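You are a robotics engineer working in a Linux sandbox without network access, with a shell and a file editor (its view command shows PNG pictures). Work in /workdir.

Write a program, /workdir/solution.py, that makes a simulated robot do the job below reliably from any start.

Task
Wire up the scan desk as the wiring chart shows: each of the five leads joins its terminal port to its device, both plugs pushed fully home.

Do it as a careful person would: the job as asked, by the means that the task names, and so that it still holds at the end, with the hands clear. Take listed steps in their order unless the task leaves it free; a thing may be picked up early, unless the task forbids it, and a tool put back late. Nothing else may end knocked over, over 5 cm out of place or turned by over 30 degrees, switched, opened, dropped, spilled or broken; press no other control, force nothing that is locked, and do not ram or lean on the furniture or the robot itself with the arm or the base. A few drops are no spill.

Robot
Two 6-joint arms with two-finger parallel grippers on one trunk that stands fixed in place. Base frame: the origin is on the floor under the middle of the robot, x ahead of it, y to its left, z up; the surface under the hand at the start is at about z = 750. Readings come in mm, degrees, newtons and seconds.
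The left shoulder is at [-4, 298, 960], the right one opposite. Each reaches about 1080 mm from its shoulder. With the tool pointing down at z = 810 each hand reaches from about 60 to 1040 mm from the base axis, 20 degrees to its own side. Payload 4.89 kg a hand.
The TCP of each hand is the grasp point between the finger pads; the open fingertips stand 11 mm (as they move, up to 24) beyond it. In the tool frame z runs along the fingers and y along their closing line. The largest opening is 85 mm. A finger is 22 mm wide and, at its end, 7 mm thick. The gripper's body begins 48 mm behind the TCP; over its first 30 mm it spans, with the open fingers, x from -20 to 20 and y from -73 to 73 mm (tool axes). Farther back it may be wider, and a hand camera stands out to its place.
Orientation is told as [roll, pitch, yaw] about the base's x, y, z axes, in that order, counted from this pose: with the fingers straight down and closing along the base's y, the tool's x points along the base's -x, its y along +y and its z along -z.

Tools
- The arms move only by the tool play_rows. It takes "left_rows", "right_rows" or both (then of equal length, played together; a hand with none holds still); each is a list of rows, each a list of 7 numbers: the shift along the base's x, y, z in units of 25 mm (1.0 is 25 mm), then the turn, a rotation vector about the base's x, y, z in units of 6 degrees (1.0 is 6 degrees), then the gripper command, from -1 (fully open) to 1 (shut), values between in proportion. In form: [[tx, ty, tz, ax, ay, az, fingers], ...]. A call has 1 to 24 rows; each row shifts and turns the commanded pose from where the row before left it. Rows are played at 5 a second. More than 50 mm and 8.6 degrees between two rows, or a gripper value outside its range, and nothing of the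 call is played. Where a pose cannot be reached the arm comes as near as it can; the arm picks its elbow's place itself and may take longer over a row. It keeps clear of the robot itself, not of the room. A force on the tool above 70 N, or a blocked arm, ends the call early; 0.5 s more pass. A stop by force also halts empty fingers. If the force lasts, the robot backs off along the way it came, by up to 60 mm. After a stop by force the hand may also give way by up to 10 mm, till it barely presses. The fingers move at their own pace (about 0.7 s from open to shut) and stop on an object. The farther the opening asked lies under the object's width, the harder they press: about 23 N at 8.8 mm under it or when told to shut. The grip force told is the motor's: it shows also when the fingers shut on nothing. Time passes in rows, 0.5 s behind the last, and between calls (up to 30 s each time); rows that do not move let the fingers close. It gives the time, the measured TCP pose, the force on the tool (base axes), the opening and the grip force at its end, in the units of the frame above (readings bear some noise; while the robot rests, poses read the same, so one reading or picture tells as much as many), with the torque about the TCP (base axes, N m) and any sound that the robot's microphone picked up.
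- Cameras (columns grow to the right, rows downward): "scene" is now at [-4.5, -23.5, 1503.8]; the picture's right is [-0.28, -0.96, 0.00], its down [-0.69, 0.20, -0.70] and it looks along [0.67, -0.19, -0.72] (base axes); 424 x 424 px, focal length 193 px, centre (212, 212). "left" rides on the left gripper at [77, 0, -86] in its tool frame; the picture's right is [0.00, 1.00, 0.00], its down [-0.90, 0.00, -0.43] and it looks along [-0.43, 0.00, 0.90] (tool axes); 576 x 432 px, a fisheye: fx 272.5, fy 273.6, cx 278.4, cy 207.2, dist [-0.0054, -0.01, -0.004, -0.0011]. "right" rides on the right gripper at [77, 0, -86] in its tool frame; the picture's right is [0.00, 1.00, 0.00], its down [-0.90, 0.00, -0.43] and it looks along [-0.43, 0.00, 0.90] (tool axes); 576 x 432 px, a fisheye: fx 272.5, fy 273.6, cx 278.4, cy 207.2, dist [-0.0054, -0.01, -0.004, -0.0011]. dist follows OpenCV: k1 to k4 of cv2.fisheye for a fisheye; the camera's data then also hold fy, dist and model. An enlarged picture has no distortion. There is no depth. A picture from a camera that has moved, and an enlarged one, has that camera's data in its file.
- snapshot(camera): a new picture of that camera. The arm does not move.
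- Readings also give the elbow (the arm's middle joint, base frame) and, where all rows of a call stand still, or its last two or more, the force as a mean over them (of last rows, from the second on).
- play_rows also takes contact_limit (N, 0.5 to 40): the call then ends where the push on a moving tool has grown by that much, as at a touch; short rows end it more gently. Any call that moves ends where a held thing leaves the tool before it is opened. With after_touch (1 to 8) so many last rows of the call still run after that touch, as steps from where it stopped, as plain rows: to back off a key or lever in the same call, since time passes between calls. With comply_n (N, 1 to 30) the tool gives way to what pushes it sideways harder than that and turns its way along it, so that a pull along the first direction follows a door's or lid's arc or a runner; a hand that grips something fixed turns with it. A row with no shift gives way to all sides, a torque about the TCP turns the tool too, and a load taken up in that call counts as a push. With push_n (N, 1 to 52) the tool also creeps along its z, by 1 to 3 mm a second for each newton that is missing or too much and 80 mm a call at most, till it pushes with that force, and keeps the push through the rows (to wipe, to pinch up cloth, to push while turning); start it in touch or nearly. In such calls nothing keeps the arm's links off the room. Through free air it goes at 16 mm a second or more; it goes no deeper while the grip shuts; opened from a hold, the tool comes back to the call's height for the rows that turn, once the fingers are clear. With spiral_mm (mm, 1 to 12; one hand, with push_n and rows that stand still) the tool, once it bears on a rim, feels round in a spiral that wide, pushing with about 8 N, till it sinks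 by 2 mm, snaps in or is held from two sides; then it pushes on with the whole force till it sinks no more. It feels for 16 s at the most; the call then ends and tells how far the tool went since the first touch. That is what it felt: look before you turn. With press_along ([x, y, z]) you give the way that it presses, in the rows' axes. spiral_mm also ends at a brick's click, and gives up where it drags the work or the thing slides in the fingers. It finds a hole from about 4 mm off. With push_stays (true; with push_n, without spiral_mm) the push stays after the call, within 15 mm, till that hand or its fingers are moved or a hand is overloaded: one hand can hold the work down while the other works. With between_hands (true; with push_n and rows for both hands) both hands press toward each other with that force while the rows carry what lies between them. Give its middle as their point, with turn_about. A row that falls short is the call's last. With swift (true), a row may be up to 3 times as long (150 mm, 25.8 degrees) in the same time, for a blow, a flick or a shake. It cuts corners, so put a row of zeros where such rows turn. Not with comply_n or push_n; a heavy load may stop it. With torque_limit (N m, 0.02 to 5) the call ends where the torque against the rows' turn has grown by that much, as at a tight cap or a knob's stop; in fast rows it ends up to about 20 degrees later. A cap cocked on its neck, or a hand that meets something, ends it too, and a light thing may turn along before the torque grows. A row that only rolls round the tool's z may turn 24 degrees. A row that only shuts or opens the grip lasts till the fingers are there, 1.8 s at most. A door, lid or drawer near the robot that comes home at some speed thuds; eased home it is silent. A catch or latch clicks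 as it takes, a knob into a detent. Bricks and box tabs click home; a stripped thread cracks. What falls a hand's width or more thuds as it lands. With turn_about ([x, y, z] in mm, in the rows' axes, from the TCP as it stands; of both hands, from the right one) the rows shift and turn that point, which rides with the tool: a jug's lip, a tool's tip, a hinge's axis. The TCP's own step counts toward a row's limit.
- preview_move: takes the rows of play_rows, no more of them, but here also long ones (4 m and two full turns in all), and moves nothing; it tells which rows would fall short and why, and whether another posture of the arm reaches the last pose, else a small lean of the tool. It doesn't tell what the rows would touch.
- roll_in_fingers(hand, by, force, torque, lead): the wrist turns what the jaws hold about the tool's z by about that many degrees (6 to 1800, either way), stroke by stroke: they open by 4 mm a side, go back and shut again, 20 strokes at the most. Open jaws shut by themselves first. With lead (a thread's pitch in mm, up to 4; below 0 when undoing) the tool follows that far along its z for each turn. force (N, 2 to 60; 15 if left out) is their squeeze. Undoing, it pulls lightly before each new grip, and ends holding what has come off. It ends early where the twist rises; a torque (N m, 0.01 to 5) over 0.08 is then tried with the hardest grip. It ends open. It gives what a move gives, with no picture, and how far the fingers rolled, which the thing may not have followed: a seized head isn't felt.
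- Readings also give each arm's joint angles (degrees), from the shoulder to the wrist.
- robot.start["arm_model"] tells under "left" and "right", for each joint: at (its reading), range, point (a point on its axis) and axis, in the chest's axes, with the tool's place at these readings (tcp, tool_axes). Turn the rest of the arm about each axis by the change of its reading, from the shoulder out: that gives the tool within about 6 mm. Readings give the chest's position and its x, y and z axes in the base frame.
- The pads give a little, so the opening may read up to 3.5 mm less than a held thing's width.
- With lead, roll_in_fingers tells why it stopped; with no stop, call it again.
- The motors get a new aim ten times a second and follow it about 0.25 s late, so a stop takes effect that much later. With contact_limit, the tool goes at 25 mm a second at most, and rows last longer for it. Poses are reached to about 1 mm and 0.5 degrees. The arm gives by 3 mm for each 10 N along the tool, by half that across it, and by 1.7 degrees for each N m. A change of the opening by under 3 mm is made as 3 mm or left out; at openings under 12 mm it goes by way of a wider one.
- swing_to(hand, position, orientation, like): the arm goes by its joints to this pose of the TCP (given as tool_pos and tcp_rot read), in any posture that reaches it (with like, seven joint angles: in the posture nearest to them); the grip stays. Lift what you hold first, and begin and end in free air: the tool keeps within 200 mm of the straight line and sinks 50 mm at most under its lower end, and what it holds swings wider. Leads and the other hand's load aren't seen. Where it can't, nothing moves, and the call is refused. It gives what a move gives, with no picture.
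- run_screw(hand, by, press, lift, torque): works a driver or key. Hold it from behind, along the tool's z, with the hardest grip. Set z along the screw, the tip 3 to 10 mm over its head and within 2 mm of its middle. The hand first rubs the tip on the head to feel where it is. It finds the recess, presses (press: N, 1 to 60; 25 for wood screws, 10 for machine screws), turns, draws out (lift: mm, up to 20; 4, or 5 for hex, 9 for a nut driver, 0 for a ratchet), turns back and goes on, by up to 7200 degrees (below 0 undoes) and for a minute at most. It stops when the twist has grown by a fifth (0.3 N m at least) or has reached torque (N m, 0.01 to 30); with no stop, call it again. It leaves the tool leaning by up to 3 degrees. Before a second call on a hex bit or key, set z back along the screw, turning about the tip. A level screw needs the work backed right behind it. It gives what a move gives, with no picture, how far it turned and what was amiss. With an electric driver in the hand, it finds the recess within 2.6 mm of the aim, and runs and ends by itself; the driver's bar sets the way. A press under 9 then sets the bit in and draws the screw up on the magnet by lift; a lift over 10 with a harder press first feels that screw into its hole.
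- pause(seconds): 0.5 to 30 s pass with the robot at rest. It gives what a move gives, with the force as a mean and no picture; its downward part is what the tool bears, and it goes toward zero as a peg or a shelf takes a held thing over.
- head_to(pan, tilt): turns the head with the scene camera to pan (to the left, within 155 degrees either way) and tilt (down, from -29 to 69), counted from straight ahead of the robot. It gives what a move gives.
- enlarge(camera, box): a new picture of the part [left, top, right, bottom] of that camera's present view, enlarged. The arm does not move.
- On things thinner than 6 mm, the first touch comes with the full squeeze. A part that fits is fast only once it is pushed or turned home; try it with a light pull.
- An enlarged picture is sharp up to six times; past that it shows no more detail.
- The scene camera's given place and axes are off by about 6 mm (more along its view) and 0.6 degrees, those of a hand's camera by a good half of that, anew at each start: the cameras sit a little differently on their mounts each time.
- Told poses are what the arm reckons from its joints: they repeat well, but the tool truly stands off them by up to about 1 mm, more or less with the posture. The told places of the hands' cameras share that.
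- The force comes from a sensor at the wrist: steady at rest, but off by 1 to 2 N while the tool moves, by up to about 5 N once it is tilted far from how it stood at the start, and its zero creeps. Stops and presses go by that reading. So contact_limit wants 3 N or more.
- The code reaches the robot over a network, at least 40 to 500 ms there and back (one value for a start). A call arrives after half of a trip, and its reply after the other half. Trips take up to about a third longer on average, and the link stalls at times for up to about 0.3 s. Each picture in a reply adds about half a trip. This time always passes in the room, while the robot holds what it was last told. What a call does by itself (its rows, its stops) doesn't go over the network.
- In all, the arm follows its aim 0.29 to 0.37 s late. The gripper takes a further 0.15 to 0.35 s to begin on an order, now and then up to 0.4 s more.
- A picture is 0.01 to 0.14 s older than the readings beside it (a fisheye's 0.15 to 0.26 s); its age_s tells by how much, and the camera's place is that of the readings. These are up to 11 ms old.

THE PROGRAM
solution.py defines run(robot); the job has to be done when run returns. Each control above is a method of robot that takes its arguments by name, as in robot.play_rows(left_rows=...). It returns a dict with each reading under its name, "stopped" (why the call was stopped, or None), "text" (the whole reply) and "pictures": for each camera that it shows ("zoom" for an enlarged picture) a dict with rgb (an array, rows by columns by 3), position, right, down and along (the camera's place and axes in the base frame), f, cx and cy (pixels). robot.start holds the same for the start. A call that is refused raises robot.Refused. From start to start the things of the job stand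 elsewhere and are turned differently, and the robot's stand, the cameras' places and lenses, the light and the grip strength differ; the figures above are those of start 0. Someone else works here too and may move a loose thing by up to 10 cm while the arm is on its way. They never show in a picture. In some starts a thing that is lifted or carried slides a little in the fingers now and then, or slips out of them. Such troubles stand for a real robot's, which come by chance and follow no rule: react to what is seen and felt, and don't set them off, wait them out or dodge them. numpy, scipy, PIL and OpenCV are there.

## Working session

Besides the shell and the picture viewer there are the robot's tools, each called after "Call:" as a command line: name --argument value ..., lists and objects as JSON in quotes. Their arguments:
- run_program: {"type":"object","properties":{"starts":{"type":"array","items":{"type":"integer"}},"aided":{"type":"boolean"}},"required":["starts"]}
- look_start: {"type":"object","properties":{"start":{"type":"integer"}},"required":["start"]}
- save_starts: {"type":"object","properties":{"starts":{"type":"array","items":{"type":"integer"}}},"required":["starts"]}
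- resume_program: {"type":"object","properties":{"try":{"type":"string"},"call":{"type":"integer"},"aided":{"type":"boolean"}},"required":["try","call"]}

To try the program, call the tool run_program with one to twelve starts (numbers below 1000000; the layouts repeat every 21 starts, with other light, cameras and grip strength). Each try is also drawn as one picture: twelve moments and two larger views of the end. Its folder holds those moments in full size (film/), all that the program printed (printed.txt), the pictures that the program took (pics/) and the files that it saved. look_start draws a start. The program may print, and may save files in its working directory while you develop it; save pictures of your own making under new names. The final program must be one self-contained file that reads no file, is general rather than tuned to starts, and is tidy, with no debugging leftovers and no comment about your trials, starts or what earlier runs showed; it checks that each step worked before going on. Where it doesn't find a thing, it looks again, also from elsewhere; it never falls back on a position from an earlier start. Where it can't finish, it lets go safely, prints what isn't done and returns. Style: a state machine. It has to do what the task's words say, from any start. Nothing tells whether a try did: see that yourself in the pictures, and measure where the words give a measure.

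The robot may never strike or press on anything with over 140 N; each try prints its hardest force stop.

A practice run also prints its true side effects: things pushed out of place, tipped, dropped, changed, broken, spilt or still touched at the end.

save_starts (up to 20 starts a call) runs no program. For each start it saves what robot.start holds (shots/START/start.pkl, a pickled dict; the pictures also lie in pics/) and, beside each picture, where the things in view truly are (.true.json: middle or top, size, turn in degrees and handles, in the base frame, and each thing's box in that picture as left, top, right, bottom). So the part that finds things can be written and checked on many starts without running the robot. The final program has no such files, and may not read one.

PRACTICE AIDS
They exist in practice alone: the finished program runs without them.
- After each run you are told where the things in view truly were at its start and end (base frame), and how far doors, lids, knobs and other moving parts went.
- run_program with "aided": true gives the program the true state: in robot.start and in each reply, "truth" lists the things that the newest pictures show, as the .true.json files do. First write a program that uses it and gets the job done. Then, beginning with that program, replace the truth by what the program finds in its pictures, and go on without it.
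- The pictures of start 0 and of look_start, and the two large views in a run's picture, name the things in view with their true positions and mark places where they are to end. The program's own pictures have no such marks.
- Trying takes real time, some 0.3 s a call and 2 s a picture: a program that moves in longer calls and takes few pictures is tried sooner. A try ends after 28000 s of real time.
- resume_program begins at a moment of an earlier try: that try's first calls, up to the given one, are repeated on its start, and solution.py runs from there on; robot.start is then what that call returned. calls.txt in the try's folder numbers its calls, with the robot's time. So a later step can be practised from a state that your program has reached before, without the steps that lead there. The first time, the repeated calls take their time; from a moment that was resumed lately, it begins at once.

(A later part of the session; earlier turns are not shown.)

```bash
        self.held = None                                            # the plug in the tool's axes
        self.hole = None

    def run(self):
        state = self.survey
        while state:
            dbg("==", state.__name__, self.socket and self.sockets.index(self.socket))  # DBG
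            try:
                state = state()
            except (Trouble, self.robot.Refused) as trouble:
                print(f"{state.__name__}: {trouble}")
                dbg("!!", trouble)  # DBG
                state = None if state == self.finish else self.finish if state == self.recover else self.recover

    # -- the room

    def depth(self, points):
        """How far points lie behind the devices' fronts; negative before them."""
        return (points - self.sockets[0].place) @ self.inward

    def possible(self, arm, position, axes):
        """Whether an arm reaches a pose, with its hand clear of the devices and the desk."""
        corners = position + Arm.CORNERS @ axes.T
        depth, rise = self.depth(corners), corners[:, 2] - DESK_Z
        return arm.reaches(position, axes) and np.all(
            (rise > -1) & ((depth < -3) | ((depth < 45) & (rise > DEVICE_RISE))))

    def seated(self, socket, gap=None):
        """The pose of a plug in a socket, or with its nose a gap before it."""
        back = 0.0 if gap is None else socket.kind.tip[0] + gap
        return Plug(socket.kind, socket.place - back * self.inward, turn(0, 0, heading_of(self.inward)))

    def arms_for(self, plug):
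        """The arms that can hold a plug in this pose, the one at work first."""
        hold = working_holds(plug)[0]
        return sorted((arm for arm in self.arms if arm.reaches(hold.position + 10 * self.inward, hold.axes)),
                      key=lambda arm: arm is not self.arm)

    # -- moving and looking

    def travel(self, arm, position, axes, rest=0):
        """Take an empty hand somewhere, over the plugs and cables."""
        height = DESK_Z + 100
        poses = [(arm.aim + max(height - arm.aim[2], 0) * Z, arm.aim_axes),
                 (position + max(height - position[2], 0) * Z, axes), (position, axes)]
        arm.move(*poses, rest=rest)

    def park(self, arm):
        home = np.array([450.0, 480.0 if arm.side == "left" else -750.0, 1100.0])
        if np.linalg.norm(arm.aim - home) > 15:
            self.travel(arm, home, tool_axes())

    def put_to_work(self, arm):
        for other in self.arms:
            if other is not arm:
                self.park(other)
        self.arm, arm.opening = arm, self.WORK_OPENING

    def look_down(self, target, heading, roll, distance, half):
        """Look at a piece of the desk from beside and behind a heading, as steeply as there is room for."""
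        yaw = np.clip(heading if abs(heading) <= 90 else wrap(heading + 180), -45, 45)
        for tilt in (15, 25, 35, 45):
            for share in (1.0, 0.5, 0.0):
                pose = self.arm.viewpoint(target, tool_axes(roll, -tilt, yaw * share), distance, 5)
                if self.possible(self.arm, *pose):
                    self.travel(self.arm, *pose, rest=2)
                    return self.arm.look(grid(target, pose[1][:, 0], pose[1][:, 1], (2 * half, 2 * half), half))
        raise Trouble("the hand can't get to a place to look from")

    def turn_head(self, attempt):
        pan, tilt = self.HEAD_POSES[attempt % len(self.HEAD_POSES)]
        self.robot.head_to(pan=pan, tilt=tilt)
        self.scene = View(self.robot.snapshot(camera="scene")["pictures"]["scene"])

    def scene_view(self, points):
        view = View(enlarge(self.robot, "scene", self.scene, points))
        view.desk_colour = self.desk_colour
        dbg_view(view)  # DBG
        return view

    def desk_views(self):
        for arm in self.arms:
            self.park(arm)
        return [self.scene_view(grid(np.array([780.0, y, DESK_Z + 20]), X, Y, (400, 400), 200))
                for y in self.STRIPS]

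    def loose_plugs(self, view, lead, middle, size):
        """What find_plugs finds, without the devices and the plugs that are in their sockets."""
        taken = [view.on_plane(view.project(self.seated(socket).middle), (DESK_Z + 5) * Z, Z)
                 for socket in lead.sockets if socket.filled]
        return [(score, plug) for score, plug in find_plugs(view, lead, middle, size)
                if self.depth(plug.middle) < 5 and all(np.linalg.norm(plug.middle - place) > 25 for place in taken)]

    # -- states: getting to know the desk

    def survey(self):
        """Find the row of sockets and the chart with the head's camera."""
        self.turn_head(self.looks)
        self.looks += 1
        views = self.desk_views()
        self.sockets = socket_row(views)
        if len(self.sockets) < 2 * LEAD_COUNT:
            raise Trouble(f"only {len(self.sockets)} sockets are seen")
        middle = np.mean([socket.place for socket in self.sockets], axis=0)
        self.desk_colour = views[1].median_colour(grid(middle - [160, 0, SOCKET_RISE], X, Y, (200, 300), 5))
        for y in (0.0, -400.0, 400.0):
            wide = self.scene_view(grid(np.array([middle[0] + 200, y, DESK_Z + 250]), Y, Z, (800, 400), 200))
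            bars = chart_bars(wide)
            if bars:
                left, right = (np.mean([bar[side] for bar in bars], axis=0) for side in (0, 1))
                frame = np.array([left - 0.95 * (right - left), right + 0.95 * (right - left)])
                close = self.scene_view(wide.position + 1000 * wide.rays(frame))
                bars = chart_bars(close)
                if bars:
                    self.chart = [(bar[2], [chart_label(close, bars, row, side) for side in (0, 1)])
                                  for row, bar in enumerate(bars)]
                    return self.measure
        raise Trouble("the wiring chart is not seen")

    def measure(self):
        """See the sockets from several sides with both hands, which also shows how their cameras sit."""
        places = np.array([socket.place for socket in self.sockets])
        shots = []
        for index, arm in enumerate(self.arms):
            self.put_to_work(arm)
            own = [place for place in places if arm.reaches(place - 20 * X, tool_axes(0, -TILT, 0))]
            targets = np.linspace(own[0], own[-1], max(len(own), 5))
            for count, target in enumerate(targets if arm.side == "left" else targets[::-1]):
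                poses = (arm.viewpoint(target, tool_axes(0, -tilt, yaw), 260, 22 - 0.3 * tilt)
                         for tilt, yaw in np.roll(self.MEASURING_TURNS, -count, axis=0))
                pose = next((pose for pose in poses if arm.reaches(*pose)), None)
                if pose:
                    self.travel(arm, *pose, rest=2)
                    view = arm.look(grid(target, pose[1][:, 1], Z, (260, 20), 10))
                    shots.append((index, view, first_sightings(view, self.sockets)))
            arm.desk_colour = np.median([view.median_colour(grid(view.on_plane(view.size / 2, places[0], Z) - [
                70, 0, SOCKET_RISE], X, Y, (80, 200), 5)) for owner, view, _ in shots if owner == index], axis=0)
        places, mounts, _ = adjust(shots, places, np.zeros((2, 6)))

        inward = np.cross(places[0] - places[-1], Z) / np.linalg.norm(places[0] - places[-1])
        votes = [[] for _ in places]
        for owner, view, sightings in shots:
            view.mounted(mounts[owner])
            sightings.clear()
            for index, place in enumerate(places):
                score, seen, kind = match_socket(view, place, inward, KINDS, 3.0)
                if score > 0.85 and view.shows(place, 14 / view.scale(place)):
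                    sightings.append((index, view.project(seen)))
                    whole = view.shows(grid(place + LABEL_RISE * Z, Y, Z, (76, 16), 4)).all()
                    votes[index].append((kind, whole - view.rays(view.project(place)) @ -inward, view))
        if not all(votes):
            raise Trouble("the hands' cameras did not see every socket")
        places, mounts, errors = adjust(shots, places, mounts)
        dbg("mounts", mounts[0], mounts[1], "errors", np.sort(errors)[-3:], "x", places[:, 0], "y", places[:, 1], "z", places[:, 2])  # DBG
        if np.percentile(errors, 80) > 1.0:
            raise Trouble("the views of the sockets don't agree")

        self.inward = np.cross(places[0] - places[-1], Z) / np.linalg.norm(places[0] - places[-1])
        for arm, mount in zip(self.arms, mounts):
            arm.mount = mount
        for socket, place, seen in zip(self.sockets, places, votes):
            kinds = [kind for kind, _, _ in seen]
            socket.place, socket.kind = place, max(KINDS, key=kinds.count)
            socket.label = socket_label(max(seen, key=lambda vote: vote[1])[2], place, self.inward)
        return self.read_chart

    def read_chart(self):
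        """Match the chart's words to the sockets' labels; that tells which lead joins which two."""
        words = [word for _, pair in self.chart for word in pair]
        scores = np.array([[likeness(word, socket.label) for socket in self.sockets] for word in words])
        rows, columns = linear_sum_assignment(scores, maximize=True)
        dbg("chart", columns, scores[rows, columns] * 100, [c for c, _ in self.chart])  # DBG
        colours = [colour for colour, _ in self.chart]
        leads = []
        for row, colour in enumerate(colours):
            sockets = [self.sockets[index] for index in sorted(columns[2 * row:2 * row + 2])]
            if sockets[0].kind is not sockets[1].kind or scores[rows, columns][2 * row:2 * row + 2].min() < 0.5:
                raise Trouble(f"row {row + 1} of the chart doesn't match the sockets")
            leads.append(Lead(row + 1, colour, colours[:row] + colours[row + 1:], sockets[0].kind, sockets))
        # Short spans go first, so that the long ones come to lie around them.
        self.leads = sorted(leads, key=lambda lead: np.linalg.norm(lead.sockets[0].place - lead.sockets[1].place))
        return self.overview

    def overview(self):
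        """Find all loose plugs with the head's camera."""
        if self.overviews:
            self.turn_head(self.overviews)
        self.overviews += 1
        views = self.desk_views()
        for lead in self.leads:
            found = [item for view, y in zip(views, self.STRIPS)
                     for item in self.loose_plugs(view, lead, np.array([760.0, y]), (400, 480))]
            lead.loose = []
            for score, plug in sorted(found, key=lambda item: -item[0]):
                dbg("  ", lead.row, score, dbg_plug(plug))  # DBG
                if len(lead.loose) < len(lead.empty_sockets) and all(
                        np.linalg.norm(plug.middle - other.middle) > 15 for other in lead.loose):
                    lead.loose.append(plug)
            if not lead.loose:
                for socket in lead.empty_sockets:
                    socket.failures += 1
        return self.choose

E
cat > src/70_work.py <<'E'
    # -- states: taking up a plug

    def choose(self):
        """Pick the next plug and socket: lead by lead, the end that is nearer to its socket first."""
        def failures(lead):
            return min(socket.failures for socket in lead.empty_sockets)

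        waiting = [lead for lead in self.leads if lead.empty_sockets and failures(lead) < self.MOST_FAILURES]
        if not waiting:
            return self.check
        self.lead = min(waiting, key=lambda lead: failures(lead) // 2)
        pairs = [pair for pair in self.lead.pairs() if pair[0].failures < self.MOST_FAILURES]
        if not pairs:
            for socket in self.lead.empty_sockets:
                socket.failures += bool(self.lead.loose)
            return self.overview
        self.socket, self.plug = min(pairs, key=lambda pair: (pair[0].failures // 2,
                                                              np.linalg.norm(pair[0].place - pair[1].place)))
        self.shifts = 0
        return self.inspect

    def inspect(self):
        """Look at the plug from two sides, and decide whether it can be taken as it lies."""
        lead, able = self.lead, self.arms_for(self.seated(self.socket))
        near = self.arms_for(Plug.lying(lead.kind, self.plug.place, 0.0))
        if not able or not near:
            raise Trouble("the plug or its socket is out of reach")
        self.put_to_work(next((arm for arm in near if arm in able), near[0]))
        inner = 1 if self.arm.side == "left" else -1

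        wide = self.look_down(self.plug.middle - 15 * self.inward, self.plug.heading, 14 * inner, 310, 130)
        found = [plug for _, plug in self.loose_plugs(wide, lead, self.plug.middle, (320, 320))]
        unseen = [plug for plug in lead.loose if not wide.shows(plug.middle, 60)]
        lead.loose = (found + [plug for plug in unseen if all(
            np.linalg.norm(plug.middle - other.middle) > 40 for other in found)])[:len(lead.empty_sockets)]
        dbg("   wide", wide.number, [dbg_plug(p) for p in found])  # DBG
        rough = next((plug for socket, plug in lead.pairs() if socket is self.socket), None)
        if rough is None:
            raise Trouble("the plug is not where it was seen")

        close = self.look_down(rough.tail, rough.heading, -18 * inner, 200, 68)
        self.views = [wide, close]
        self.plug, share = fit_lying_plug(self.views, lead, rough)
        lead.loose = [plug for plug in lead.loose if plug is not rough]
        dbg("   fit", close.number, dbg_plug(self.plug), share); dbg_truth(self.arm, lead, self.plug)  # DBG
        if share < 0.45:
            raise Trouble("what was taken for the plug doesn't have its shape")
        lead.loose.append(self.plug)
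        ready = self.arm in able and not self.plug.on_its_side and self.free_hold()
        return self.take if ready else self.shift_plug

    def free_hold(self):
        """A working hold on the plug for which there is room, or None."""
        cover = cover_of(self.views, self.lead, self.plug)
        dbg("   cover", cover, [h.crowding(self.views, self.lead) for h in working_holds(self.plug)], [self.possible(self.arm, h.position, h.axes) for h in working_holds(self.plug)])  # DBG
        if abs(self.plug.heading) > 70 or np.any(cover > -self.plug.kind.body[0]):
            return None
        return next((hold for hold in working_holds(self.plug) if hold.crowding(self.views, self.lead) <= 2
                     and self.possible(self.arm, hold.position, hold.axes)), None)

    def hover(self, hold):
        """Stop over a hold and look once more. Returns how far the plug is off, or None if it has been moved."""
        self.arm.opening = hold.opening
        self.travel(self.arm, hold.position + 40 * Z, hold.axes, rest=2)
        view = self.arm.look(self.plug.at(body_corners(self.plug.kind, -14.0)))
        plug, share = fit_plug([view], self.lead, self.plug, np.array([2, 2, 0.3, 0.5, 1, 3]), (3.0, 1.5, 1.0))
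        dbg("   hover", view.number, dbg_plug(plug), share)  # DBG
        return plug if share > 0.4 and np.linalg.norm(plug.middle - self.plug.middle) < 3 else None

    def close_on(self, hold, to_desk=False):
        """Come down to a hold, feeling for things in the way, and shut the fingers."""
        arm = self.arm
        arm.move((hold.position + 30 * Z, hold.axes))
        touched = arm.feel(-24 * Z, 6.0, pace=5.0) or arm.feel(-(9 if to_desk else 6) * Z, 3.5, pace=1.5)
        if touched:
            if arm.position[2] - hold.position[2] > 2.0:
                raise Trouble("the fingers met something on their way down")
            arm.shift(0.6 * Z)
        elif to_desk:
            arm.shift(2 * Z)
        arm.grip(0.0)

    def take(self):
        """Grip the plug for plugging in."""
        arm, opening = self.arm, self.free_hold().opening
        plug = self.hover(next(hold for hold in working_holds(self.plug) if hold.opening == opening))
        if plug is None:
            raise Trouble("the plug is no longer where it was")
        hold = next(hold for hold in working_holds(plug) if hold.opening == opening)
        self.close_on(hold)
        if abs(arm.width - hold.width) > 1.3:
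            raise Trouble(f"the fingers hold something {arm.width:.1f} mm wide, not the plug")
        # The pads have centred the plug and squared it up.
        pitch = -np.degrees(np.arcsin(plug.axes[2, 0]))
        self.held = Plug(plug.kind, plug.place, turn(0, pitch, heading_of(-arm.axes[:, 0]))).seen_from(
            arm.position, arm.axes)
        self.held.place[1] = 0.0
        self.lead.loose = [other for other in self.lead.loose if other is not self.plug]
        return self.carry

    def free_spot(self, along, covered_ahead):
        """A pose near the plug where it would lie well, with room around it."""
        plug, wide = self.plug, self.views[0]
        points = grid(np.array([*plug.middle[:2], DESK_Z + CABLE / 2]), X, Y, (400, 400), 1.0)
        own = wide.sample(points, wide.coloured([self.lead.colour])) > 0.5
        own &= np.linalg.norm(points - plug.tail, axis=-1) > 75
        taken = own | (wide.sample(points, wide.coloured(self.lead.other_colours)) > 0.5) | ~wide.shows(points)
        room = cv2.distanceTransform((~taken).astype(np.uint8), cv2.DIST_L2, 3)
        able = self.arms_for(self.seated(self.socket))
        anchors = [socket.place for socket in self.lead.sockets if socket.filled]
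        ends = [socket.place[1] for socket in (self.sockets[-1], self.sockets[0])]
        on_cable = along < -plug.kind.body[0] - BOOT
        best, spot = -np.inf, None
        for heading in {np.clip(goal, plug.heading - 80, plug.heading + 80) for goal in (-25.0, 0.0, 25.0)}:
            for shift in grid(np.zeros(3), X, Y, (240, 240), 10.0).reshape(-1, 3):
                goal = Plug.lying(plug.kind, plug.place + shift, heading)
                line = goal.at(np.linspace(-plug.kind.body[0] - 6, 4, 6)[:, None] * X)
                cells = np.round(line - points[0, 0]).astype(int)
                back = -shift @ plug.axes[:, 0]
                if not (-270 < self.depth(goal.tail) and self.depth(goal.nose) < -35
                        and ends[0] - 40 < goal.middle[1] < ends[1] + 60
                        and all(np.linalg.norm(goal.tail - anchor) < 340 for anchor in anchors)):
                    continue
                merit = (min(room[cells[:, 1], cells[:, 0]].min(), 34.0) - 0.04 * np.linalg.norm(shift)
                         - 0.05 * abs(wrap(heading - plug.heading))
                         - 0.4 * max(45 - back, 0) * covered_ahead - 0.3 * max(-back, 0) * on_cable)
                if merit > best:
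                    arms = self.arms_for(goal)
                    merit -= 50 * (self.arm not in arms) + 20 * all(arm not in able for arm in arms)
                    merit -= 0.1 * abs(goal.place[1] - self.socket.place[1]) * (self.arm not in able)
                    if merit > best or spot is None:
                        best, spot = merit, goal
        dbg("   spot", best, spot and dbg_plug(spot))  # DBG
        if spot is None:
            raise Trouble("there is no free spot for the plug")
        return spot

    def shift_plug(self):
        """Lay a plug that is hemmed in, or lies badly, down again where it can be taken."""
        arm, plug = self.arm, self.plug
        self.shifts += 1
        if self.shifts > self.MOST_SHIFTS:
            raise Trouble("the plug can't be laid free")
        cover = cover_of(self.views, self.lead, plug)
        holds = [(hold, along) for hold, along in moving_holds(plug, trace_cable(self.views[0], self.lead, plug, 90))
                 if self.possible(arm, hold.position + Z, hold.axes)]
        if not holds:
            raise Trouble("the hand can't get to the plug")
        crowding = [hold.crowding(self.views, self.lead) + 5 * np.sum(np.abs(cover - along) < 12)
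                    for hold, along in holds]
        free = [index for index in np.argsort(np.maximum(crowding, 2), kind="stable")
                if crowding[index] <= max(min(crowding), 2) + 10 * self.socket.failures]
        hold, along = holds[free[(3 * self.socket.failures) % len(free)]]
        dbg("   holds", crowding, "take", along, hold.position, hold.floor)  # DBG
        on_cable = along < -plug.kind.body[0] - BOOT
        spot = self.free_spot(along, bool(np.any(cover > along)))

        if self.hover(hold) is None:
            raise Trouble("the plug is no longer where it was")
        self.close_on(hold, to_desk=on_cable)
        if not 1.0 < arm.width < hold.width + 5:
            raise Trouble(f"the fingers shut to {arm.width:.1f} mm, not on the lead")

        ahead = spot.axes[:, 0]
        yaw = heading_of(-hold.axes[:, 0])
        held_heading = yaw if abs(wrap(yaw - plug.heading)) < 90 else yaw + 180
        axes = turn(0, 0, spot.heading - held_heading) @ hold.axes
        if plug.on_its_side and not on_cable:
            roll = 50.0 if arm.side == "right" else -50.0
            axes = Rotation.from_rotvec(roll * ahead * np.sign(ahead[0]), degrees=True).as_matrix() @ axes
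        pinch = spot.place + along * ahead
        pinch[2] = arm.aim[2] - FINGER_TIP + 5
        end = pinch - (FINGER_TIP - 5) * axes[:, 2]
        start = arm.aim - 30 * plug.axes[:, 0] * bool(np.any(cover > along))
        arm.move((start + 4 * Z, hold.axes), (start + 18 * Z, hold.axes),
                 (end + 18 * Z + 20 * on_cable * ahead, axes), pace=14.0)
        arm.feel(end + 0.5 * Z - arm.aim, 4.0, pace=4.0)
        arm.grip(hold.opening + 3)
        arm.shift(-40 * axes[:, 2], pace=15.0)
        self.lead.loose = [spot if other is plug else other for other in self.lead.loose]
        self.plug = spot
        return self.inspect

    # -- states: plugging in

    def tool_for(self, plug):
        """The pose of the hand that puts the held plug in this pose."""
        axes = plug.axes @ self.held.axes.T
        return plug.place - axes @ self.held.place, axes

    def carry(self):
        """Take the plug up, over the other leads and down before its socket."""
        arm = self.arm
        height = self.socket.place[2] + 22
        here = self.held.carried_to(arm.aim, arm.aim_axes)
        up = (height - here.place[2]) * Z - max(self.depth(here.nose) + 45, 0) * self.inward
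        there = self.seated(self.socket, 45.0)
        there.place[2] = height
        arm.move((arm.aim + 15 * Z, arm.aim_axes), (arm.aim + up, arm.aim_axes), self.tool_for(there),
                 self.tool_for(self.seated(self.socket, self.STANDOFF)), pace=20.0, rest=2)
        return self.aim

    def see_held(self, spread):
        """Look at the plug in the fingers and at the socket. Returns the view and the plug's pose."""
        arm = self.arm
        guess = self.held.carried_to(arm.position, arm.axes)
        if abs(arm.width - guess.kind.body[1]) > 1.5:
            raise Trouble("the plug is no longer well between the fingers")
        view = arm.look(np.vstack([guess.at(body_corners(guess.kind, -12.0)), self.socket.place + 10 * Z]))
        plug, share = fit_plug([view], self.lead, guess, spread)
        dbg("   held", view.number, "guess", dbg_plug(guess), "fit", dbg_plug(plug), share); dbg_truth(arm, self.lead, plug)  # DBG
        if share < 0.5:
            raise Trouble("the plug is not seen well between the fingers")
        return view, plug

    def aim(self):
        """Measure the plug and the hole in one picture."""
        arm, socket = self.arm, self.socket
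        view, plug = self.see_held(np.array([4.0, 1.0, 4.0, 0.1, 8.0, 1.0]))
        score, self.hole, _ = match_socket(view, socket.place, self.inward, [socket.kind], 2.5,
                                           np.array(socket.kind.hole) + 4)
        dbg("   hole", score, self.hole - socket.place)  # DBG
        if score < 0.7:
            self.hole = socket.place
        seen = plug.seen_from(arm.position, arm.axes)
        if np.linalg.norm(seen.middle - self.held.middle) > 2.5:
            self.held = seen
        else:
            tight, share = fit_plug([view], self.lead, self.held.carried_to(arm.position, arm.axes),
                                    np.array([1.0, 1.0, 0.1, 0.1, 0.3, 1.0]), (2.0, 1.0))
            dbg("   tight", dbg_plug(tight), share)  # DBG
            self.held = tight.seen_from(arm.position, arm.axes)
        return self.insert

    def insert(self):
        """Feel the plug's nose into the hole; where it meets the plate instead, try a little higher or lower."""
        arm, tip = self.arm, self.socket.kind.tip[0]
        for rise in (0.0, 1.0, -1.0, 2.0, -2.0, 3.0, -3.0):
            goal = self.seated(self.socket, 3.0)
            goal.place += self.hole - self.socket.place + rise * Z
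            arm.move(self.tool_for(goal), pace=5.0, rest=1)
            dbg("   off", self.held.carried_to(arm.position, arm.axes).nose - self.hole, "rise", rise)  # DBG
            arm.heard = ""
            arm.feel((3 + tip) * self.inward, 6.0, pace=1.0)
            nose = self.held.carried_to(arm.position, arm.axes).nose
            dbg("   nose", nose - self.hole)  # DBG
            if self.depth(nose) > 3.5:
                return self.press
            self.see_held(np.array([4.0, 1.0, 4.0, 0.1, 8.0, 1.0]))  # DBG
            arm.shift(-4 * self.inward, pace=4.0)
        raise Trouble("the plug doesn't go into the hole")

    def press(self):
        """Push until the plug snaps home."""
        arm = self.arm
        for _ in range(14):
            home = "snap" in arm.heard
            arm.play([(0.6 * self.inward, np.zeros(3))] * 2)
            if home or -arm.force @ self.inward > 32:
                break
        dbg("   pressed nose", self.held.carried_to(arm.position, arm.axes).nose - self.hole)  # DBG
        arm.relax()
        self.see_held(np.array([4.0, 1.0, 4.0, 0.1, 8.0, 1.0]))  # DBG
        if "snap" not in arm.heard:
            raise Trouble("the plug did not snap home")
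        self.socket.filled, self.held = True, None
        arm.grip(self.socket.kind.body[1] + 9)
        arm.shift(-45 * arm.aim_axes[:, 2], pace=15.0)
        return self.choose

    # -- states: after trouble, and at the end

    def recover(self):
        """Lay down what the hand holds and get clear, then start over with the plug."""
        arm = self.arm
        if not self.leads:
            return self.survey if self.looks < self.MOST_LOOKS else self.finish
        if self.socket:
            self.socket.failures += 1
        if arm.opening == 0:
            if self.held:
                plug = self.held.carried_to(arm.position, arm.axes)
                if arm.width > 2:
                    arm.shift(-max(self.depth(plug.nose) + 50, 0) * self.inward, pace=6.0)
                    arm.feel((DESK_Z + HOLD_RISE - arm.aim[2]) * Z, 5.0, pace=4.0)
                    plug = self.held.carried_to(arm.position, arm.axes)
                self.lead.loose.append(Plug.lying(plug.kind, plug.place, plug.heading))
                self.held = None
            arm.grip(max(arm.width + 8, 14.0))
        arm.shift(-40 * arm.aim_axes[:, 2], pace=15.0)
        return self.choose

    def check(self):
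        return self.finish

    def finish(self):
        for arm in self.arms:
            self.park(arm)
        if not self.leads:
            print("Not done: the sockets and the chart could not be made out, so nothing is plugged in.")
        for lead in self.leads:
            if lead.empty_sockets:
                print(f"Not done: {len(lead.empty_sockets)} plug(s) of the lead in row {lead.row} of the chart.")
        return None


def run(robot):
    Job(robot).run()
E
python - <<'E'
s=open('/workdir/src/50_arm.py').read()
s=s.replace('''    return robot.enlarge(camera=camera, box=box)["pictures"]["zoom"]''','''    reply = robot.enlarge(camera=camera, box=box)
    Arm.robot_last = reply  # DBG
    return reply["pictures"]["zoom"]''')
open('/workdir/src/50_arm.py','w').write(s)
E
python dev/build.py dev && python -c "import solution" && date
```

```text
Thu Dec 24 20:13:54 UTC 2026
```

Call:
run_program --starts '[3]' --aided true

```text
start 3: the program ran to its end; ended at 1831 s after 1308 calls; force stops 0; side effects: none; picture: runs/013_start3/film.png
truly, at the start (base frame, mm): green lead middle [702.0, 61.0, 752.0]; green plug middle [844.0, 72.0, 755.0], turned -99.0 degrees; green plug middle [833.0, 7.0, 755.0], turned -99.0 degrees; blue lead middle [663.0, -123.0, 754.0]; blue plug middle [819.0, -59.0, 755.0], turned -82.0 degrees; blue plug middle [775.0, -137.0, 755.0], turned -70.0 degrees; red lead middle [699.0, -219.0, 754.0]; red plug middle [832.0, -165.0, 755.0], turned -74.0 degrees; red plug middle [839.0, -228.0, 755.0], turned -83.0 degrees; yellow lead middle [693.0, -329.0, 752.0]; yellow plug middle [836.0, -305.0, 756.0], turned -94.0 degrees; yellow plug middle [831.0, -371.0, 756.0], turned -95.0 degrees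; purple lead middle [642.0, -538.0, 752.0]; purple plug middle [787.0, -544.0, 755.0], turned -106.0 degrees; purple plug middle [769.0, -607.0, 755.0], turned -106.0 degrees
truly, at the end (base frame, mm): green lead middle [752.0, -9.0, 763.0]; green plug middle [900.0, 124.0, 793.0], turned -90.0 degrees; green plug middle [841.0, -200.0, 756.0], turned -122.0 degrees; blue lead middle [704.0, -66.0, 752.0]; blue plug middle [842.0, -21.0, 755.0], turned -91.0 degrees; blue plug middle [842.0, -141.0, 755.0], turned -97.0 degrees; red lead middle [677.0, -224.0, 752.0]; red plug middle [801.0, -215.0, 755.0], turned -97.0 degrees; red plug middle [823.0, -234.0, 755.0], turned -88.0 degrees; yellow lead middle [768.0, -392.0, 766.0]; yellow plug middle [902.0, -276.0, 792.0], turned -90.0 degrees; yellow plug middle [902.0, -517.0, 793.0], turned -91.0 degrees; purple lead middle [779.0, -484.0, 769.0]; purple plug middle [903.0, -320.0, 793.0], turned -90.0 degrees; purple plug middle [903.0, -642.0, 793.0], turned -90.0 degrees
insert: the plug doesn't go into the hole
shift_plug: the plug can't be laid free
insert: the plug doesn't go into the hole
shift_plug: the plug is no longer where it was
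shift_plug: the plug is no longer where it was
shift_plug: the plug is no longer where it was
shift_plug: the plug can't be laid free
shift_plug: the plug can't be laid free
insert: the plug doesn't go into the hole
press: the plug did not snap home
insert: the plug doesn't go into the hole
insert: the plug doesn't go into the hole
insert: the plug doesn't go into the hole
insert: the plug doesn't go into the hole
shift_plug: the plug is no longer where it was
shift_plug: the plug is no longer where it was
shift_plug: the plug can't be laid free
shift_plug: the plug is no longer where it was
insert: the plug doesn't go into the hole
insert: the plug doesn't go into the hole
insert: the plug doesn't go into the hole
insert: the plug doesn't go into the hole
shift_plug: the plug is no longer where it was
shift_plug: the plug is no longer where it was
shift_plug: the plug is no longer where it was
shift_plug: the plug is no longer where it was
insert: the plug doesn't go into the hole
insert: the plug doesn't go into the hole
shift_plug: the plug is no longer where it was
shift_plug: the plug is no longer where it was
Not done: 2 plug(s) of the lead in row 1 of the chart.
Not done: 2 plug(s) of the lead in row 3 of the chart.
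```

```bash
cd /workdir
grep -n "mounts\|^chart" runs/013_start3/log.txt | cut -c1-420; awk '/== choose/{c++} c==1' runs/013_start3/log.txt | cut -c1-190 | head -52
```

```text
20:mounts [0.6 -4.1 1.6 -0.2 0.2 -0.3] [-1.7 2.2 -0.3 -0.1 0.1 0.2] errors [0.7 0.8 0.8] x [914.3 914.5 914.5 914.3 914.3 914.5 914.4 914.2 914.1 914.1] y [123.6 -21.4 -141.6 -186.8 -231.8 -276.7 -321.6 -411.6 -518.7 -643.8] z [792.4 792.3 792.4 792.5 792.4 792.3 792.4 792.2 792.5 792.3]
22:chart [2.0 1.0 3.0 0.0 4.0 7.0 5.0 8.0 6.0 9.0] [98.2 94.3 94.7 94.1 94.0 92.0 96.9 95.8 93.9 93.6] [(-135.09075927734375, 0.7018027901649475), (132.52842712402344, 0.585025429725647), (1.5185508728027344, 0.760972797870636), (40.10593795776367, 0.8633146286010742), (-82.39750671386719, 0.6049311757087708)]
== choose None
== inspect 1
    . 75.20 r 21 p [797.9 -11.8 976.2] e [0.4 0.7 -0.5] F [0.4 -0.1 -0.1] w 30.50 
   wide 23 ['(833.0 -59.0 755.0 | 0.0 0.0 4.0)', '(787.2 -134.2 755.0 | 0.0 0.0 20.0)']
    . 77.80 r 6 p [827.4 -93.6 874.4] e [0.4 0.7 -0.1] F [0.1 1.3 0.6] w 30.50 
   fit 24 (833.0 -58.0 755.7 | 1.4 -0.4 7.9) 0.89
      truth blue plug err [-0.3 -1.0 0.6] hd 8.00 tilt 90 [750.0, 760.0]
   cover [] [np.int64(0), np.int64(0)] [np.True_, np.True_]
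== take 1
   cover [] [np.int64(0), np.int64(0)] [np.True_, np.True_]
    . 80.10 r 6 p [812.0 -59.8 817.3] e [1.0 1.2 -0.8] F [1.1 1.0 1.2] w 30.50 
   hover 25 (832.6 -57.8 755.2 | 1.3 0.5 7.7) 0.90
    . 81.40 r 1 p [811.1 -59.7 807.4] e [0.4 1.1 -0.5] F [0.8 0.8 0.8] w 30.50 
    . 83.30 r 5 p [811.2 -59.8 783.2] e [0.5 1.0 -0.7] F [0.5 0.8 0.5] w 30.50 
    . 84.90 r 4 p [811.3 -60.0 777.3] e [0.6 0.8 -0.6] F [1.1 0.9 0.7] w 30.50 
    . 86.50 r 2 p [811.2 -60.0 777.3] e [0.5 0.8 -0.6] F [0.5 1.1 0.8] w 17.30 
== carry 1
    . 89.60 r 11 p [869.0 -20.9 813.4] e [0.2 0.5 -0.8] F [0.4 1.1 0.5] w 17.30 
== aim 1
   held 26 guess (890.7 -20.9 791.5 | 0.0 0.0 -0.2) fit (892.0 -20.9 790.8 | 0.0 0.6 0.9) 0.66
      truth blue plug err [0.5 -1.2 -0.1] hd 0.00 tilt 91 [786.0, 796.0]
   hole 0.98 [-0.0 -0.3 0.4]
   tight (891.0 -20.9 791.5 | 0.0 0.2 0.9) 0.69
== insert 1
    . 91.50 r 4 p [881.2 -21.0 813.6] e [0.7 0.3 -1.0] F [0.3 1.3 0.3] w 17.30 
   off [-2.2 0.3 -0.9] rise 0.00
    . 93.00 r 12 p [882.8 -20.4 814.0] e [-9.7 0.9 -0.6] F [0.5 0.7 0.1] w 17.30 stopped in row 4 (right hand): the force on the tool changed by as much as was asked; the commanded pose now 
   nose [-0.6 0.9 -0.5]
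   held 27 guess (904.9 -20.8 792.2 | -0.1 -0.2 0.1) fit (905.9 -20.3 792.0 | -0.1 -0.9 1.0) 0.71
      truth blue plug err [0.4 -0.5 -0.2] hd -1.00 tilt 92 [786.0, 798.0]
    . 94.30 r 1 p [878.8 -20.8 814.0] e [-0.0 -0.4 0.0] F [1.1 1.0 0.0] w 17.30 
    . 95.60 r 2 p [880.7 -21.2 815.0] e [0.2 0.1 -0.6] F [0.4 1.3 -0.2] w 17.30 
   off [-2.9 0.4 0.3] rise 1.00
    . 97.90 r 12 p [885.6 -21.4 815.1] e [-6.9 -0.1 -0.5] F [-0.5 1.7 -0.3] w 17.30 stopped in row 8 (right hand): the force on the tool changed by as much as was asked; the commanded pose n
   nose [1.9 0.2 0.2]
   held 28 guess (907.4 -21.5 793.0 | 0.5 0.6 0.2) fit (908.4 -21.3 792.2 | 0.5 -0.1 1.1) 0.70
      truth blue plug err [0.9 -0.5 -0.8] hd -1.00 tilt 91 [787.0, 798.0]
    . 99.20 r 1 p [880.9 -22.1 815.6] e [-0.7 -0.7 0.5] F [0.9 1.5 0.4] w 17.30 
    . 100.50 r 2 p [879.7 -21.9 814.0] e [-0.8 -0.6 0.4] F [1.0 0.6 0.3] w 17.30 
   off [-3.7 -0.8 -0.4] rise -1.00
    . 102.70 r 12 p [884.1 -21.1 814.3] e [-8.4 0.2 0.7] F [0.1 1.5 0.1] w 17.30 stopped in row 8 (right hand): the force on the tool changed by as much as was asked; the commanded pose now 
   nose [0.7 0.0 -0.1]
   held 29 guess (906.2 -21.6 792.6 | -0.1 -0.3 -0.3) fit (907.3 -21.4 792.0 | -0.1 -0.9 0.5) 0.72
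      truth blue plug err [0.8 -0.5 -0.2] hd -1.00 tilt 92 [786.0, 798.0]
    . 104.00 r 1 p [880.0 -21.3 814.3] e [-0.1 -0.2 0.0] F [1.4 1.1 0.3] w 17.30 
    . 105.20 r 2 p [881.1 -21.2 816.3] e [0.6 0.1 -0.3] F [1.0 1.3 0.1] w 17.30 
   off [-2.3 -0.1 1.9] rise 2.00
    . 107.50 r 12 p [885.1 -21.2 815.2] e [-7.4 0.1 -1.4] F [0.3 1.5 -0.1] w 16.70 stopped in row 8 (right hand): the force on the tool changed by as much as was asked; the commanded pose no
   nose [1.6 0.0 0.6]
   held 30 guess (907.1 -21.6 793.3 | 0.0 0.1 -0.2) fit (907.9 -21.4 792.4 | 0.0 0.4 0.6) 0.73
      truth blue plug err [0.4 -1.5 -0.5] hd -1.00 tilt 91 [788.0, 798.0]
    . 108.80 r 1 p [881.3 -21.9 816.3] e [0.2 -0.7 1.1] F [1.2 0.7 0.3] w 16.70 
```

```bash
cd /workdir && ls runs/007_start0 runs/008_start0 | tr '\n' ' '; echo; grep -v '^\[' runs/007_start0/printed.txt | cut -c1-150 | sed -n 1,4p; python - <<'E'
import re
for f in ('runs/007_start0/printed.txt','runs/008_start0/printed.txt','runs/008_start0/log.txt'):
    try: L=open(f).read().split('\n')
    except: continue
    print(f); o=[]
    for l in L:
        m=re.search(r'p=\[([-\d.]+), ([-\d.]+), ([-\d.]+)\].*F=\[([-\d.]+), ([-\d.]+), ([-\d.]+)\]',l) or re.search(r' p (\S+) (\S+) (\S+) r .* F (\S+) (\S+) (\S+)',l)
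        if m and float(m[1])>872 and float(m[3])>800: o.append('%s/%s/%s:%s%s'%(m[1],m[2][-4:],m[3][2:],m[4],'*' if 'snap' in l else ''))
        elif 'snap' in l: o.append('*')
    print(' '.join(o))
E
```

```text
runs/007_start0: calls.txt film film.png pics printed.txt solution.py  runs/008_start0: calls.txt film film.png log.txt pics printed.txt solution.py 
t=5.6 p=[853.5, -207.9, 817.2] r=[-0.1, -19.7, -27.0] F=[0.7, 0.0, 0.3] T=[0.0, 0.09, 0.01] w=32.5 g=0.1  
t=6.7 p=[853.6, -208.4, 817.3] r=[0.1, -19.8, -27.0] F=[0.2, -0.1, 0.4] T=[0.01, 0.02, 0.04] w=32.5 g=0.0   []
t=7.7 p=[853.5, -208.4, 817.3] r=[0.1, -19.8, -27.0] F=[0.2, -0.3, 0.6] T=[0.04, 0.03, 0.03] w=32.5 g=0.0   []
t=8.7 p=[853.5, -208.2, 783.4] r=[0.2, -20.2, -27.0] F=[-0.3, -0.8, -0.4] T=[0.07, -0.07, 0.06] w=32.5 g=0.1  
runs/007_start0/printed.txt
878.7/30.1/1.4:-0.2 879.9/30.6/1.2:0.4 881.1/29.5/1.0:0.5 882.1/29.9/0.9:-0.3 883.1/30.4/0.9:0.3 884.1/29.5/0.9:0.1 884.2/29.5/1.0:-3.3 884.2/29.6/1.1:-6.5 884.3/29.6/1.1:-9.3 884.4/29.5/1.2:-13.4 884.4/29.5/1.2:-16.2 884.4/29.5/1.1:-16.2 884.5/29.5/1.2:-19.6 884.6/29.4/1.3:-24.8 884.7/29.6/1.4:-27.3 885.5/29.3/1.3:-28.5 886.0/29.3/1.3:-28.3 887.2/29.2/0.8:-28.6 888.5/29.5/0.7:-28.3 889.7/29.2/0.3:-27.8 890.9/29.4/0.6:-29.1 890.7/29.4/0.4:-19.6 890.6/29.5/9.4:0.2 880.4/30.1/6.9:-0.1 880.3/30.2/7.2:-0.2 880.3/30.2/7.1:-0.5 877.9/10.1/1.5:-0.1 879.2/10.5/1.2:0.6 880.1/10.8/1.3:0.2 881.4/10.0/1.2:0.2 882.1/10.4/1.1:-0.2 883.0/10.6/1.1:-1.3 883.1/10.5/1.2:-4.4 883.2/10.5/1.3:-8.1 883.3/10.5/1.4:-10.7 883.3/10.6/1.4:-13.7 883.4/10.5/1.5:-17.8 883.5/10.5/1.6:-21.1 883.5/10.5/1.6:-24.3 883.6/10.4/1.6:-27.0 884.4/10.6/1.2:-28.4 885.2/10.5/1.3:-28.7 886.3/10.3/1.0:-28.4 887.2/10.3/0.9:-29.1 887.5/10.6/1.0:-28.8 888.5/10.6/0.9:-29.0 889.9/10.5/0.7:-29.2 889.8/10.5/0.5:-20.3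 889.6/10.5/9.7:-0.3
runs/008_start0/printed.txt

runs/008_start0/log.txt
881.5/29.9/7.2:0.0 882.5/30.4/7.2:-0.3 883.4/30.4/7.2:-0.6 883.6/30.0/7.2:-3.8 883.6/30.0/7.2:-4.0 883.7/30.0/7.3:-7.0 883.8/30.0/7.3:-9.9 886.0/30.0/5.6:-7.0 886.3/30.0/5.6:-8.7 887.8/30.1/5.6:-9.3 887.8/30.1/5.6:-9.9 888.3/30.1/5.7:-11.4 888.8/30.1/5.8:-14.7 889.2/30.0/5.8:-16.2 892.6/30.4/5.4:-9.9* 892.8/30.4/5.5:-10.4 893.0/30.4/5.5:-13.3 893.1/30.3/5.6:-18.0 893.1/30.4/5.7:-21.8 893.4/30.0/6.0:-25.1 893.0/30.0/5.5:-1.2 893.0/30.0/5.5:-2.4 892.9/30.0/5.5:1.3 893.0/30.0/5.5:-1.9 893.0/30.0/5.5:-1.1 878.2/74.9/6.0:0.0 879.2/75.3/5.7:0.0 880.0/75.4/5.8:0.6 881.2/74.8/5.5:0.4 882.0/75.1/5.5:-0.4 882.7/75.7/4.5:-1.2 883.8/75.5/4.4:-3.0 884.3/75.5/4.4:-3.8 884.9/75.4/4.6:-5.7 886.6/75.3/4.5:-3.0 887.5/75.4/4.5:-5.2 887.5/75.4/4.5:-5.3 888.1/75.5/4.5:-8.0 888.6/75.5/4.5:-10.6 889.0/75.4/4.7:-11.9 889.4/75.4/4.8:-14.5 889.9/75.3/4.7:-18.0 890.1/75.3/4.8:-18.6 893.9/75.3/4.7:-9.4* 894.0/75.3/4.7:-10.7 894.1/75.3/4.7:-14.1 894.2/75.3/4.8:-18.8 894.3/75.3/4.9:-21.8 894.0/75.4/4.5:-2.0 894.0/75.4/4.5:-1.1 893.9/75.3/4.4:3.0 893.9/75.3/4.4:-0.2 894.5/75.4/6.1:0.1 878.0/20.3/6.9:0.6 879.1/20.7/6.8:-0.1 880.3/20.0/7.7:0.5 881.2/20.3/7.6:-0.3 881.2/20.4/7.7:-2.8 881.3/20.3/7.8:-7.4 881.4/20.3/7.9:-11.2 881.5/20.4/7.6:-14.3 881.6/20.4/7.6:-17.2 881.7/20.2/7.5:-17.8 882.2/20.2/6.7:-19.6 883.1/20.3/6.1:-21.1 884.0/20.3/5.1:-21.3 884.5/20.3/4.8:-22.1 884.1/20.3/7.8:-4.2 884.0/20.3/7.9:-1.0 883.1/20.3/7.6:-0.4 884.1/20.5/7.5:-5.4 884.0/20.6/7.6:-0.7
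```

```bash
cd /workdir && grep -E '^== (insert|press)|^   (off|nose|pressed)|^!!' runs/013_start3/log.txt | python -c "
import sys,re
o=''
for l in sys.stdin:
    l=l.strip()
    if l.startswith('== insert'): o+='\n'+l[10:]+': '
    elif l.startswith('nose'): o+=l[5:]+' '
    elif l.startswith('pressed'): o+='P'+l[13:]
    elif l.startswith('!!') and ('hole' in l or 'snap' in l): o+=' FAIL'
print(o)"; awk '/== press/{c++; p=1} /== (choose|recover)/{p=0} p' runs/013_start3/log.txt | python -c "
import sys,re
o=''
for l in sys.stdin:
    m=re.search(r'p \[(\S+) (\S+) (\S+)\].*F \[(\S+) (\S+) (\S+)\]',l)
    if l.startswith('=='): o+='\n'+l.strip()+': '
    elif m and float(m[1])>876: o+='%s:%s%s '%(m[1],m[4],'*' if 'snap' in l else '')
print(o)"
```

```text
1: [-0.6 0.9 -0.5] [1.9 0.2 0.2] [0.7 0.0 -0.1] [1.6 0.0 0.6] [-0.3 -0.5 0.4] [2.2 0.7 0.5] [0.7 -0.1 -0.0]  FAIL
2: [2.4 0.3 -0.3] [1.9 0.2 -0.3] [1.2 -1.0 -0.3] [1.0 0.3 2.2] [2.3 0.2 -0.7] [1.1 -0.7 2.0] [1.4 -0.1 -2.4]  FAIL
5: [-1.7 -2.1 -3.3] [-1.5 -0.0 0.8] [-1.4 -0.1 -0.9] [-1.7 0.2 2.6] [-1.7 0.1 -2.6] [-1.7 -0.1 3.0] [-1.9 -0.2 -2.8]  FAIL
5: [4.7 0.7 -1.6] P[14.1 1.0 -1.6]
8: [3.1 0.4 -0.9] [1.2 -1.2 2.6] [6.7 0.7 -2.1] P[14.4 0.7 -2.5]
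0: [3.8 -1.0 0.9] P[3.8 -1.4 0.6] FAIL
0: [4.5 -0.2 -1.1] P[11.3 -0.3 -1.3]
3: [4.9 0.0 -1.7] P[13.2 0.4 -2.0]
9: [5.5 -0.4 1.0] P[14.0 -0.4 0.6]
6: [5.7 -0.3 1.7] P[14.0 -0.2 0.1]
2: [-0.6 0.1 0.4] [-0.6 0.2 0.7] [-0.9 -0.6 -0.6] [1.6 0.6 1.0] [-0.2 -0.0 -0.7] [-0.1 0.3 1.8] [-0.7 -0.2 -2.6]  FAIL
2: [2.8 0.2 -0.2] [1.3 -0.5 -0.1] [2.8 0.2 -0.1] [0.5 -0.1 2.5] [2.0 0.0 -0.7] [1.6 0.0 0.1] [1.8 0.3 -0.7]  FAIL
1: [-0.1 -0.1 0.1] [2.0 0.4 0.2] [0.7 -0.1 -0.3] [2.2 0.4 0.6] [0.9 -0.2 0.3] [2.3 0.4 1.0] [0.2 -0.6 -2.3]  FAIL
1: [1.6 0.0 0.3] [1.9 0.3 1.1] [0.1 -0.4 0.0] [1.7 0.2 0.0] [1.6 0.2 -0.4] [-0.5 -0.7 2.3] [0.7 0.0 -1.3]  FAIL
1: [-1.6 -1.1 -2.8] [0.6 0.4 1.0] [-0.4 -0.1 0.3] [0.3 0.4 0.5] [-0.4 0.1 -0.2] [0.6 0.4 0.4] [-1.0 -0.6 -1.4]  FAIL
2: [-0.2 -0.3 -0.0] [2.0 0.7 0.1] [0.7 -0.0 0.1] [1.6 0.3 0.6] [1.4 0.3 -0.1] [-0.1 -1.2 1.9] [-0.1 -0.2 -3.5]  FAIL
1: [-0.1 0.2 0.1] [2.4 0.5 0.0] [-0.3 -0.3 0.2] [2.0 0.4 0.3] [0.0 -1.2 -1.3] [2.2 0.6 1.2] [1.2 0.0 0.5]  FAIL
2: [0.1 -0.3 -1.7] [2.4 0.6 0.3] [0.0 -0.1 0.3] [1.3 0.4 0.3] [0.0 -1.0 -1.9] [0.0 0.3 3.2] [-0.3 -0.3 -3.1]  FAIL
2: [0.8 -0.4 -0.4] [3.1 0.8 -0.5] [2.2 0.2 -0.4] [1.0 -0.7 1.9] [0.8 0.1 -0.6] [0.7 -0.1 1.7] [1.7 0.3 -0.9]  FAIL
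1: [-0.7 -0.5 -2.4] [1.9 0.4 0.3] [0.5 0.5 0.4] [-0.2 -0.6 1.5] [0.4 0.2 -0.1] [-0.1 0.0 0.4] [-0.5 -0.3 -2.1]  FAIL

== press 5: 881.3:-2.6 881.9:-4.9 883.8:-2.0 884.3:-3.7 885.2:-6.9 885.7:-9.3 886.2:-11.3 887.1:-14.2 887.4:-15.3 890.7:-8.8* 890.9:-12.1 890.7:0.4 890.9:1.3 
== press 8: 883.3:1.2 883.6:-1.9 884.5:-2.9 885.1:-5.1 885.6:-7.3 886.4:-10.2 886.7:-11.4 887.4:-13.8 891.0:-7.5* 891.3:-9.3 891.1:4.0 891.1:1.1 
== press 0: 883.6:-3.8 883.7:-7.6 883.8:-13.7 883.9:-17.0 883.9:-20.0 884.0:-22.8 884.1:-26.3 884.2:-30.0 884.3:-33.4 883.5:-4.2 
== press 0: 886.8:-4.5 887.0:-8.1 887.7:-11.3 888.7:-11.3 889.2:-13.5 889.9:-15.4 893.3:-8.6* 893.8:-10.6 893.6:-1.6 893.7:0.1 877.5:-0.3 
== press 3: 883.4:-2.5 884.4:-2.6 885.5:-4.6 886.2:-7.6 887.0:-8.5 887.8:-10.2 888.0:-12.2 888.5:-14.1 891.9:-8.1* 892.0:-8.2 891.9:-0.3 891.9:0.9 877.2:1.1 
== press 9: 885.3:0.9 885.5:-2.3 886.7:-3.0 887.1:-5.5 888.0:-8.5 888.3:-10.2 888.6:-13.5 889.1:-14.8 890.0:-16.6 890.2:-19.2 894.2:-11.8* 894.3:-16.7 893.9:2.6 892.7:1.1 877.3:1.3 
== press 6: 884.0:0.1 884.2:-2.8 885.9:-4.6 885.9:-5.7 886.1:-8.6 886.8:-9.4 887.9:-11.0 888.6:-14.4 891.7:-8.6* 892.7:-8.6 892.4:3.5 891.7:0.8 876.4:0.9 
```

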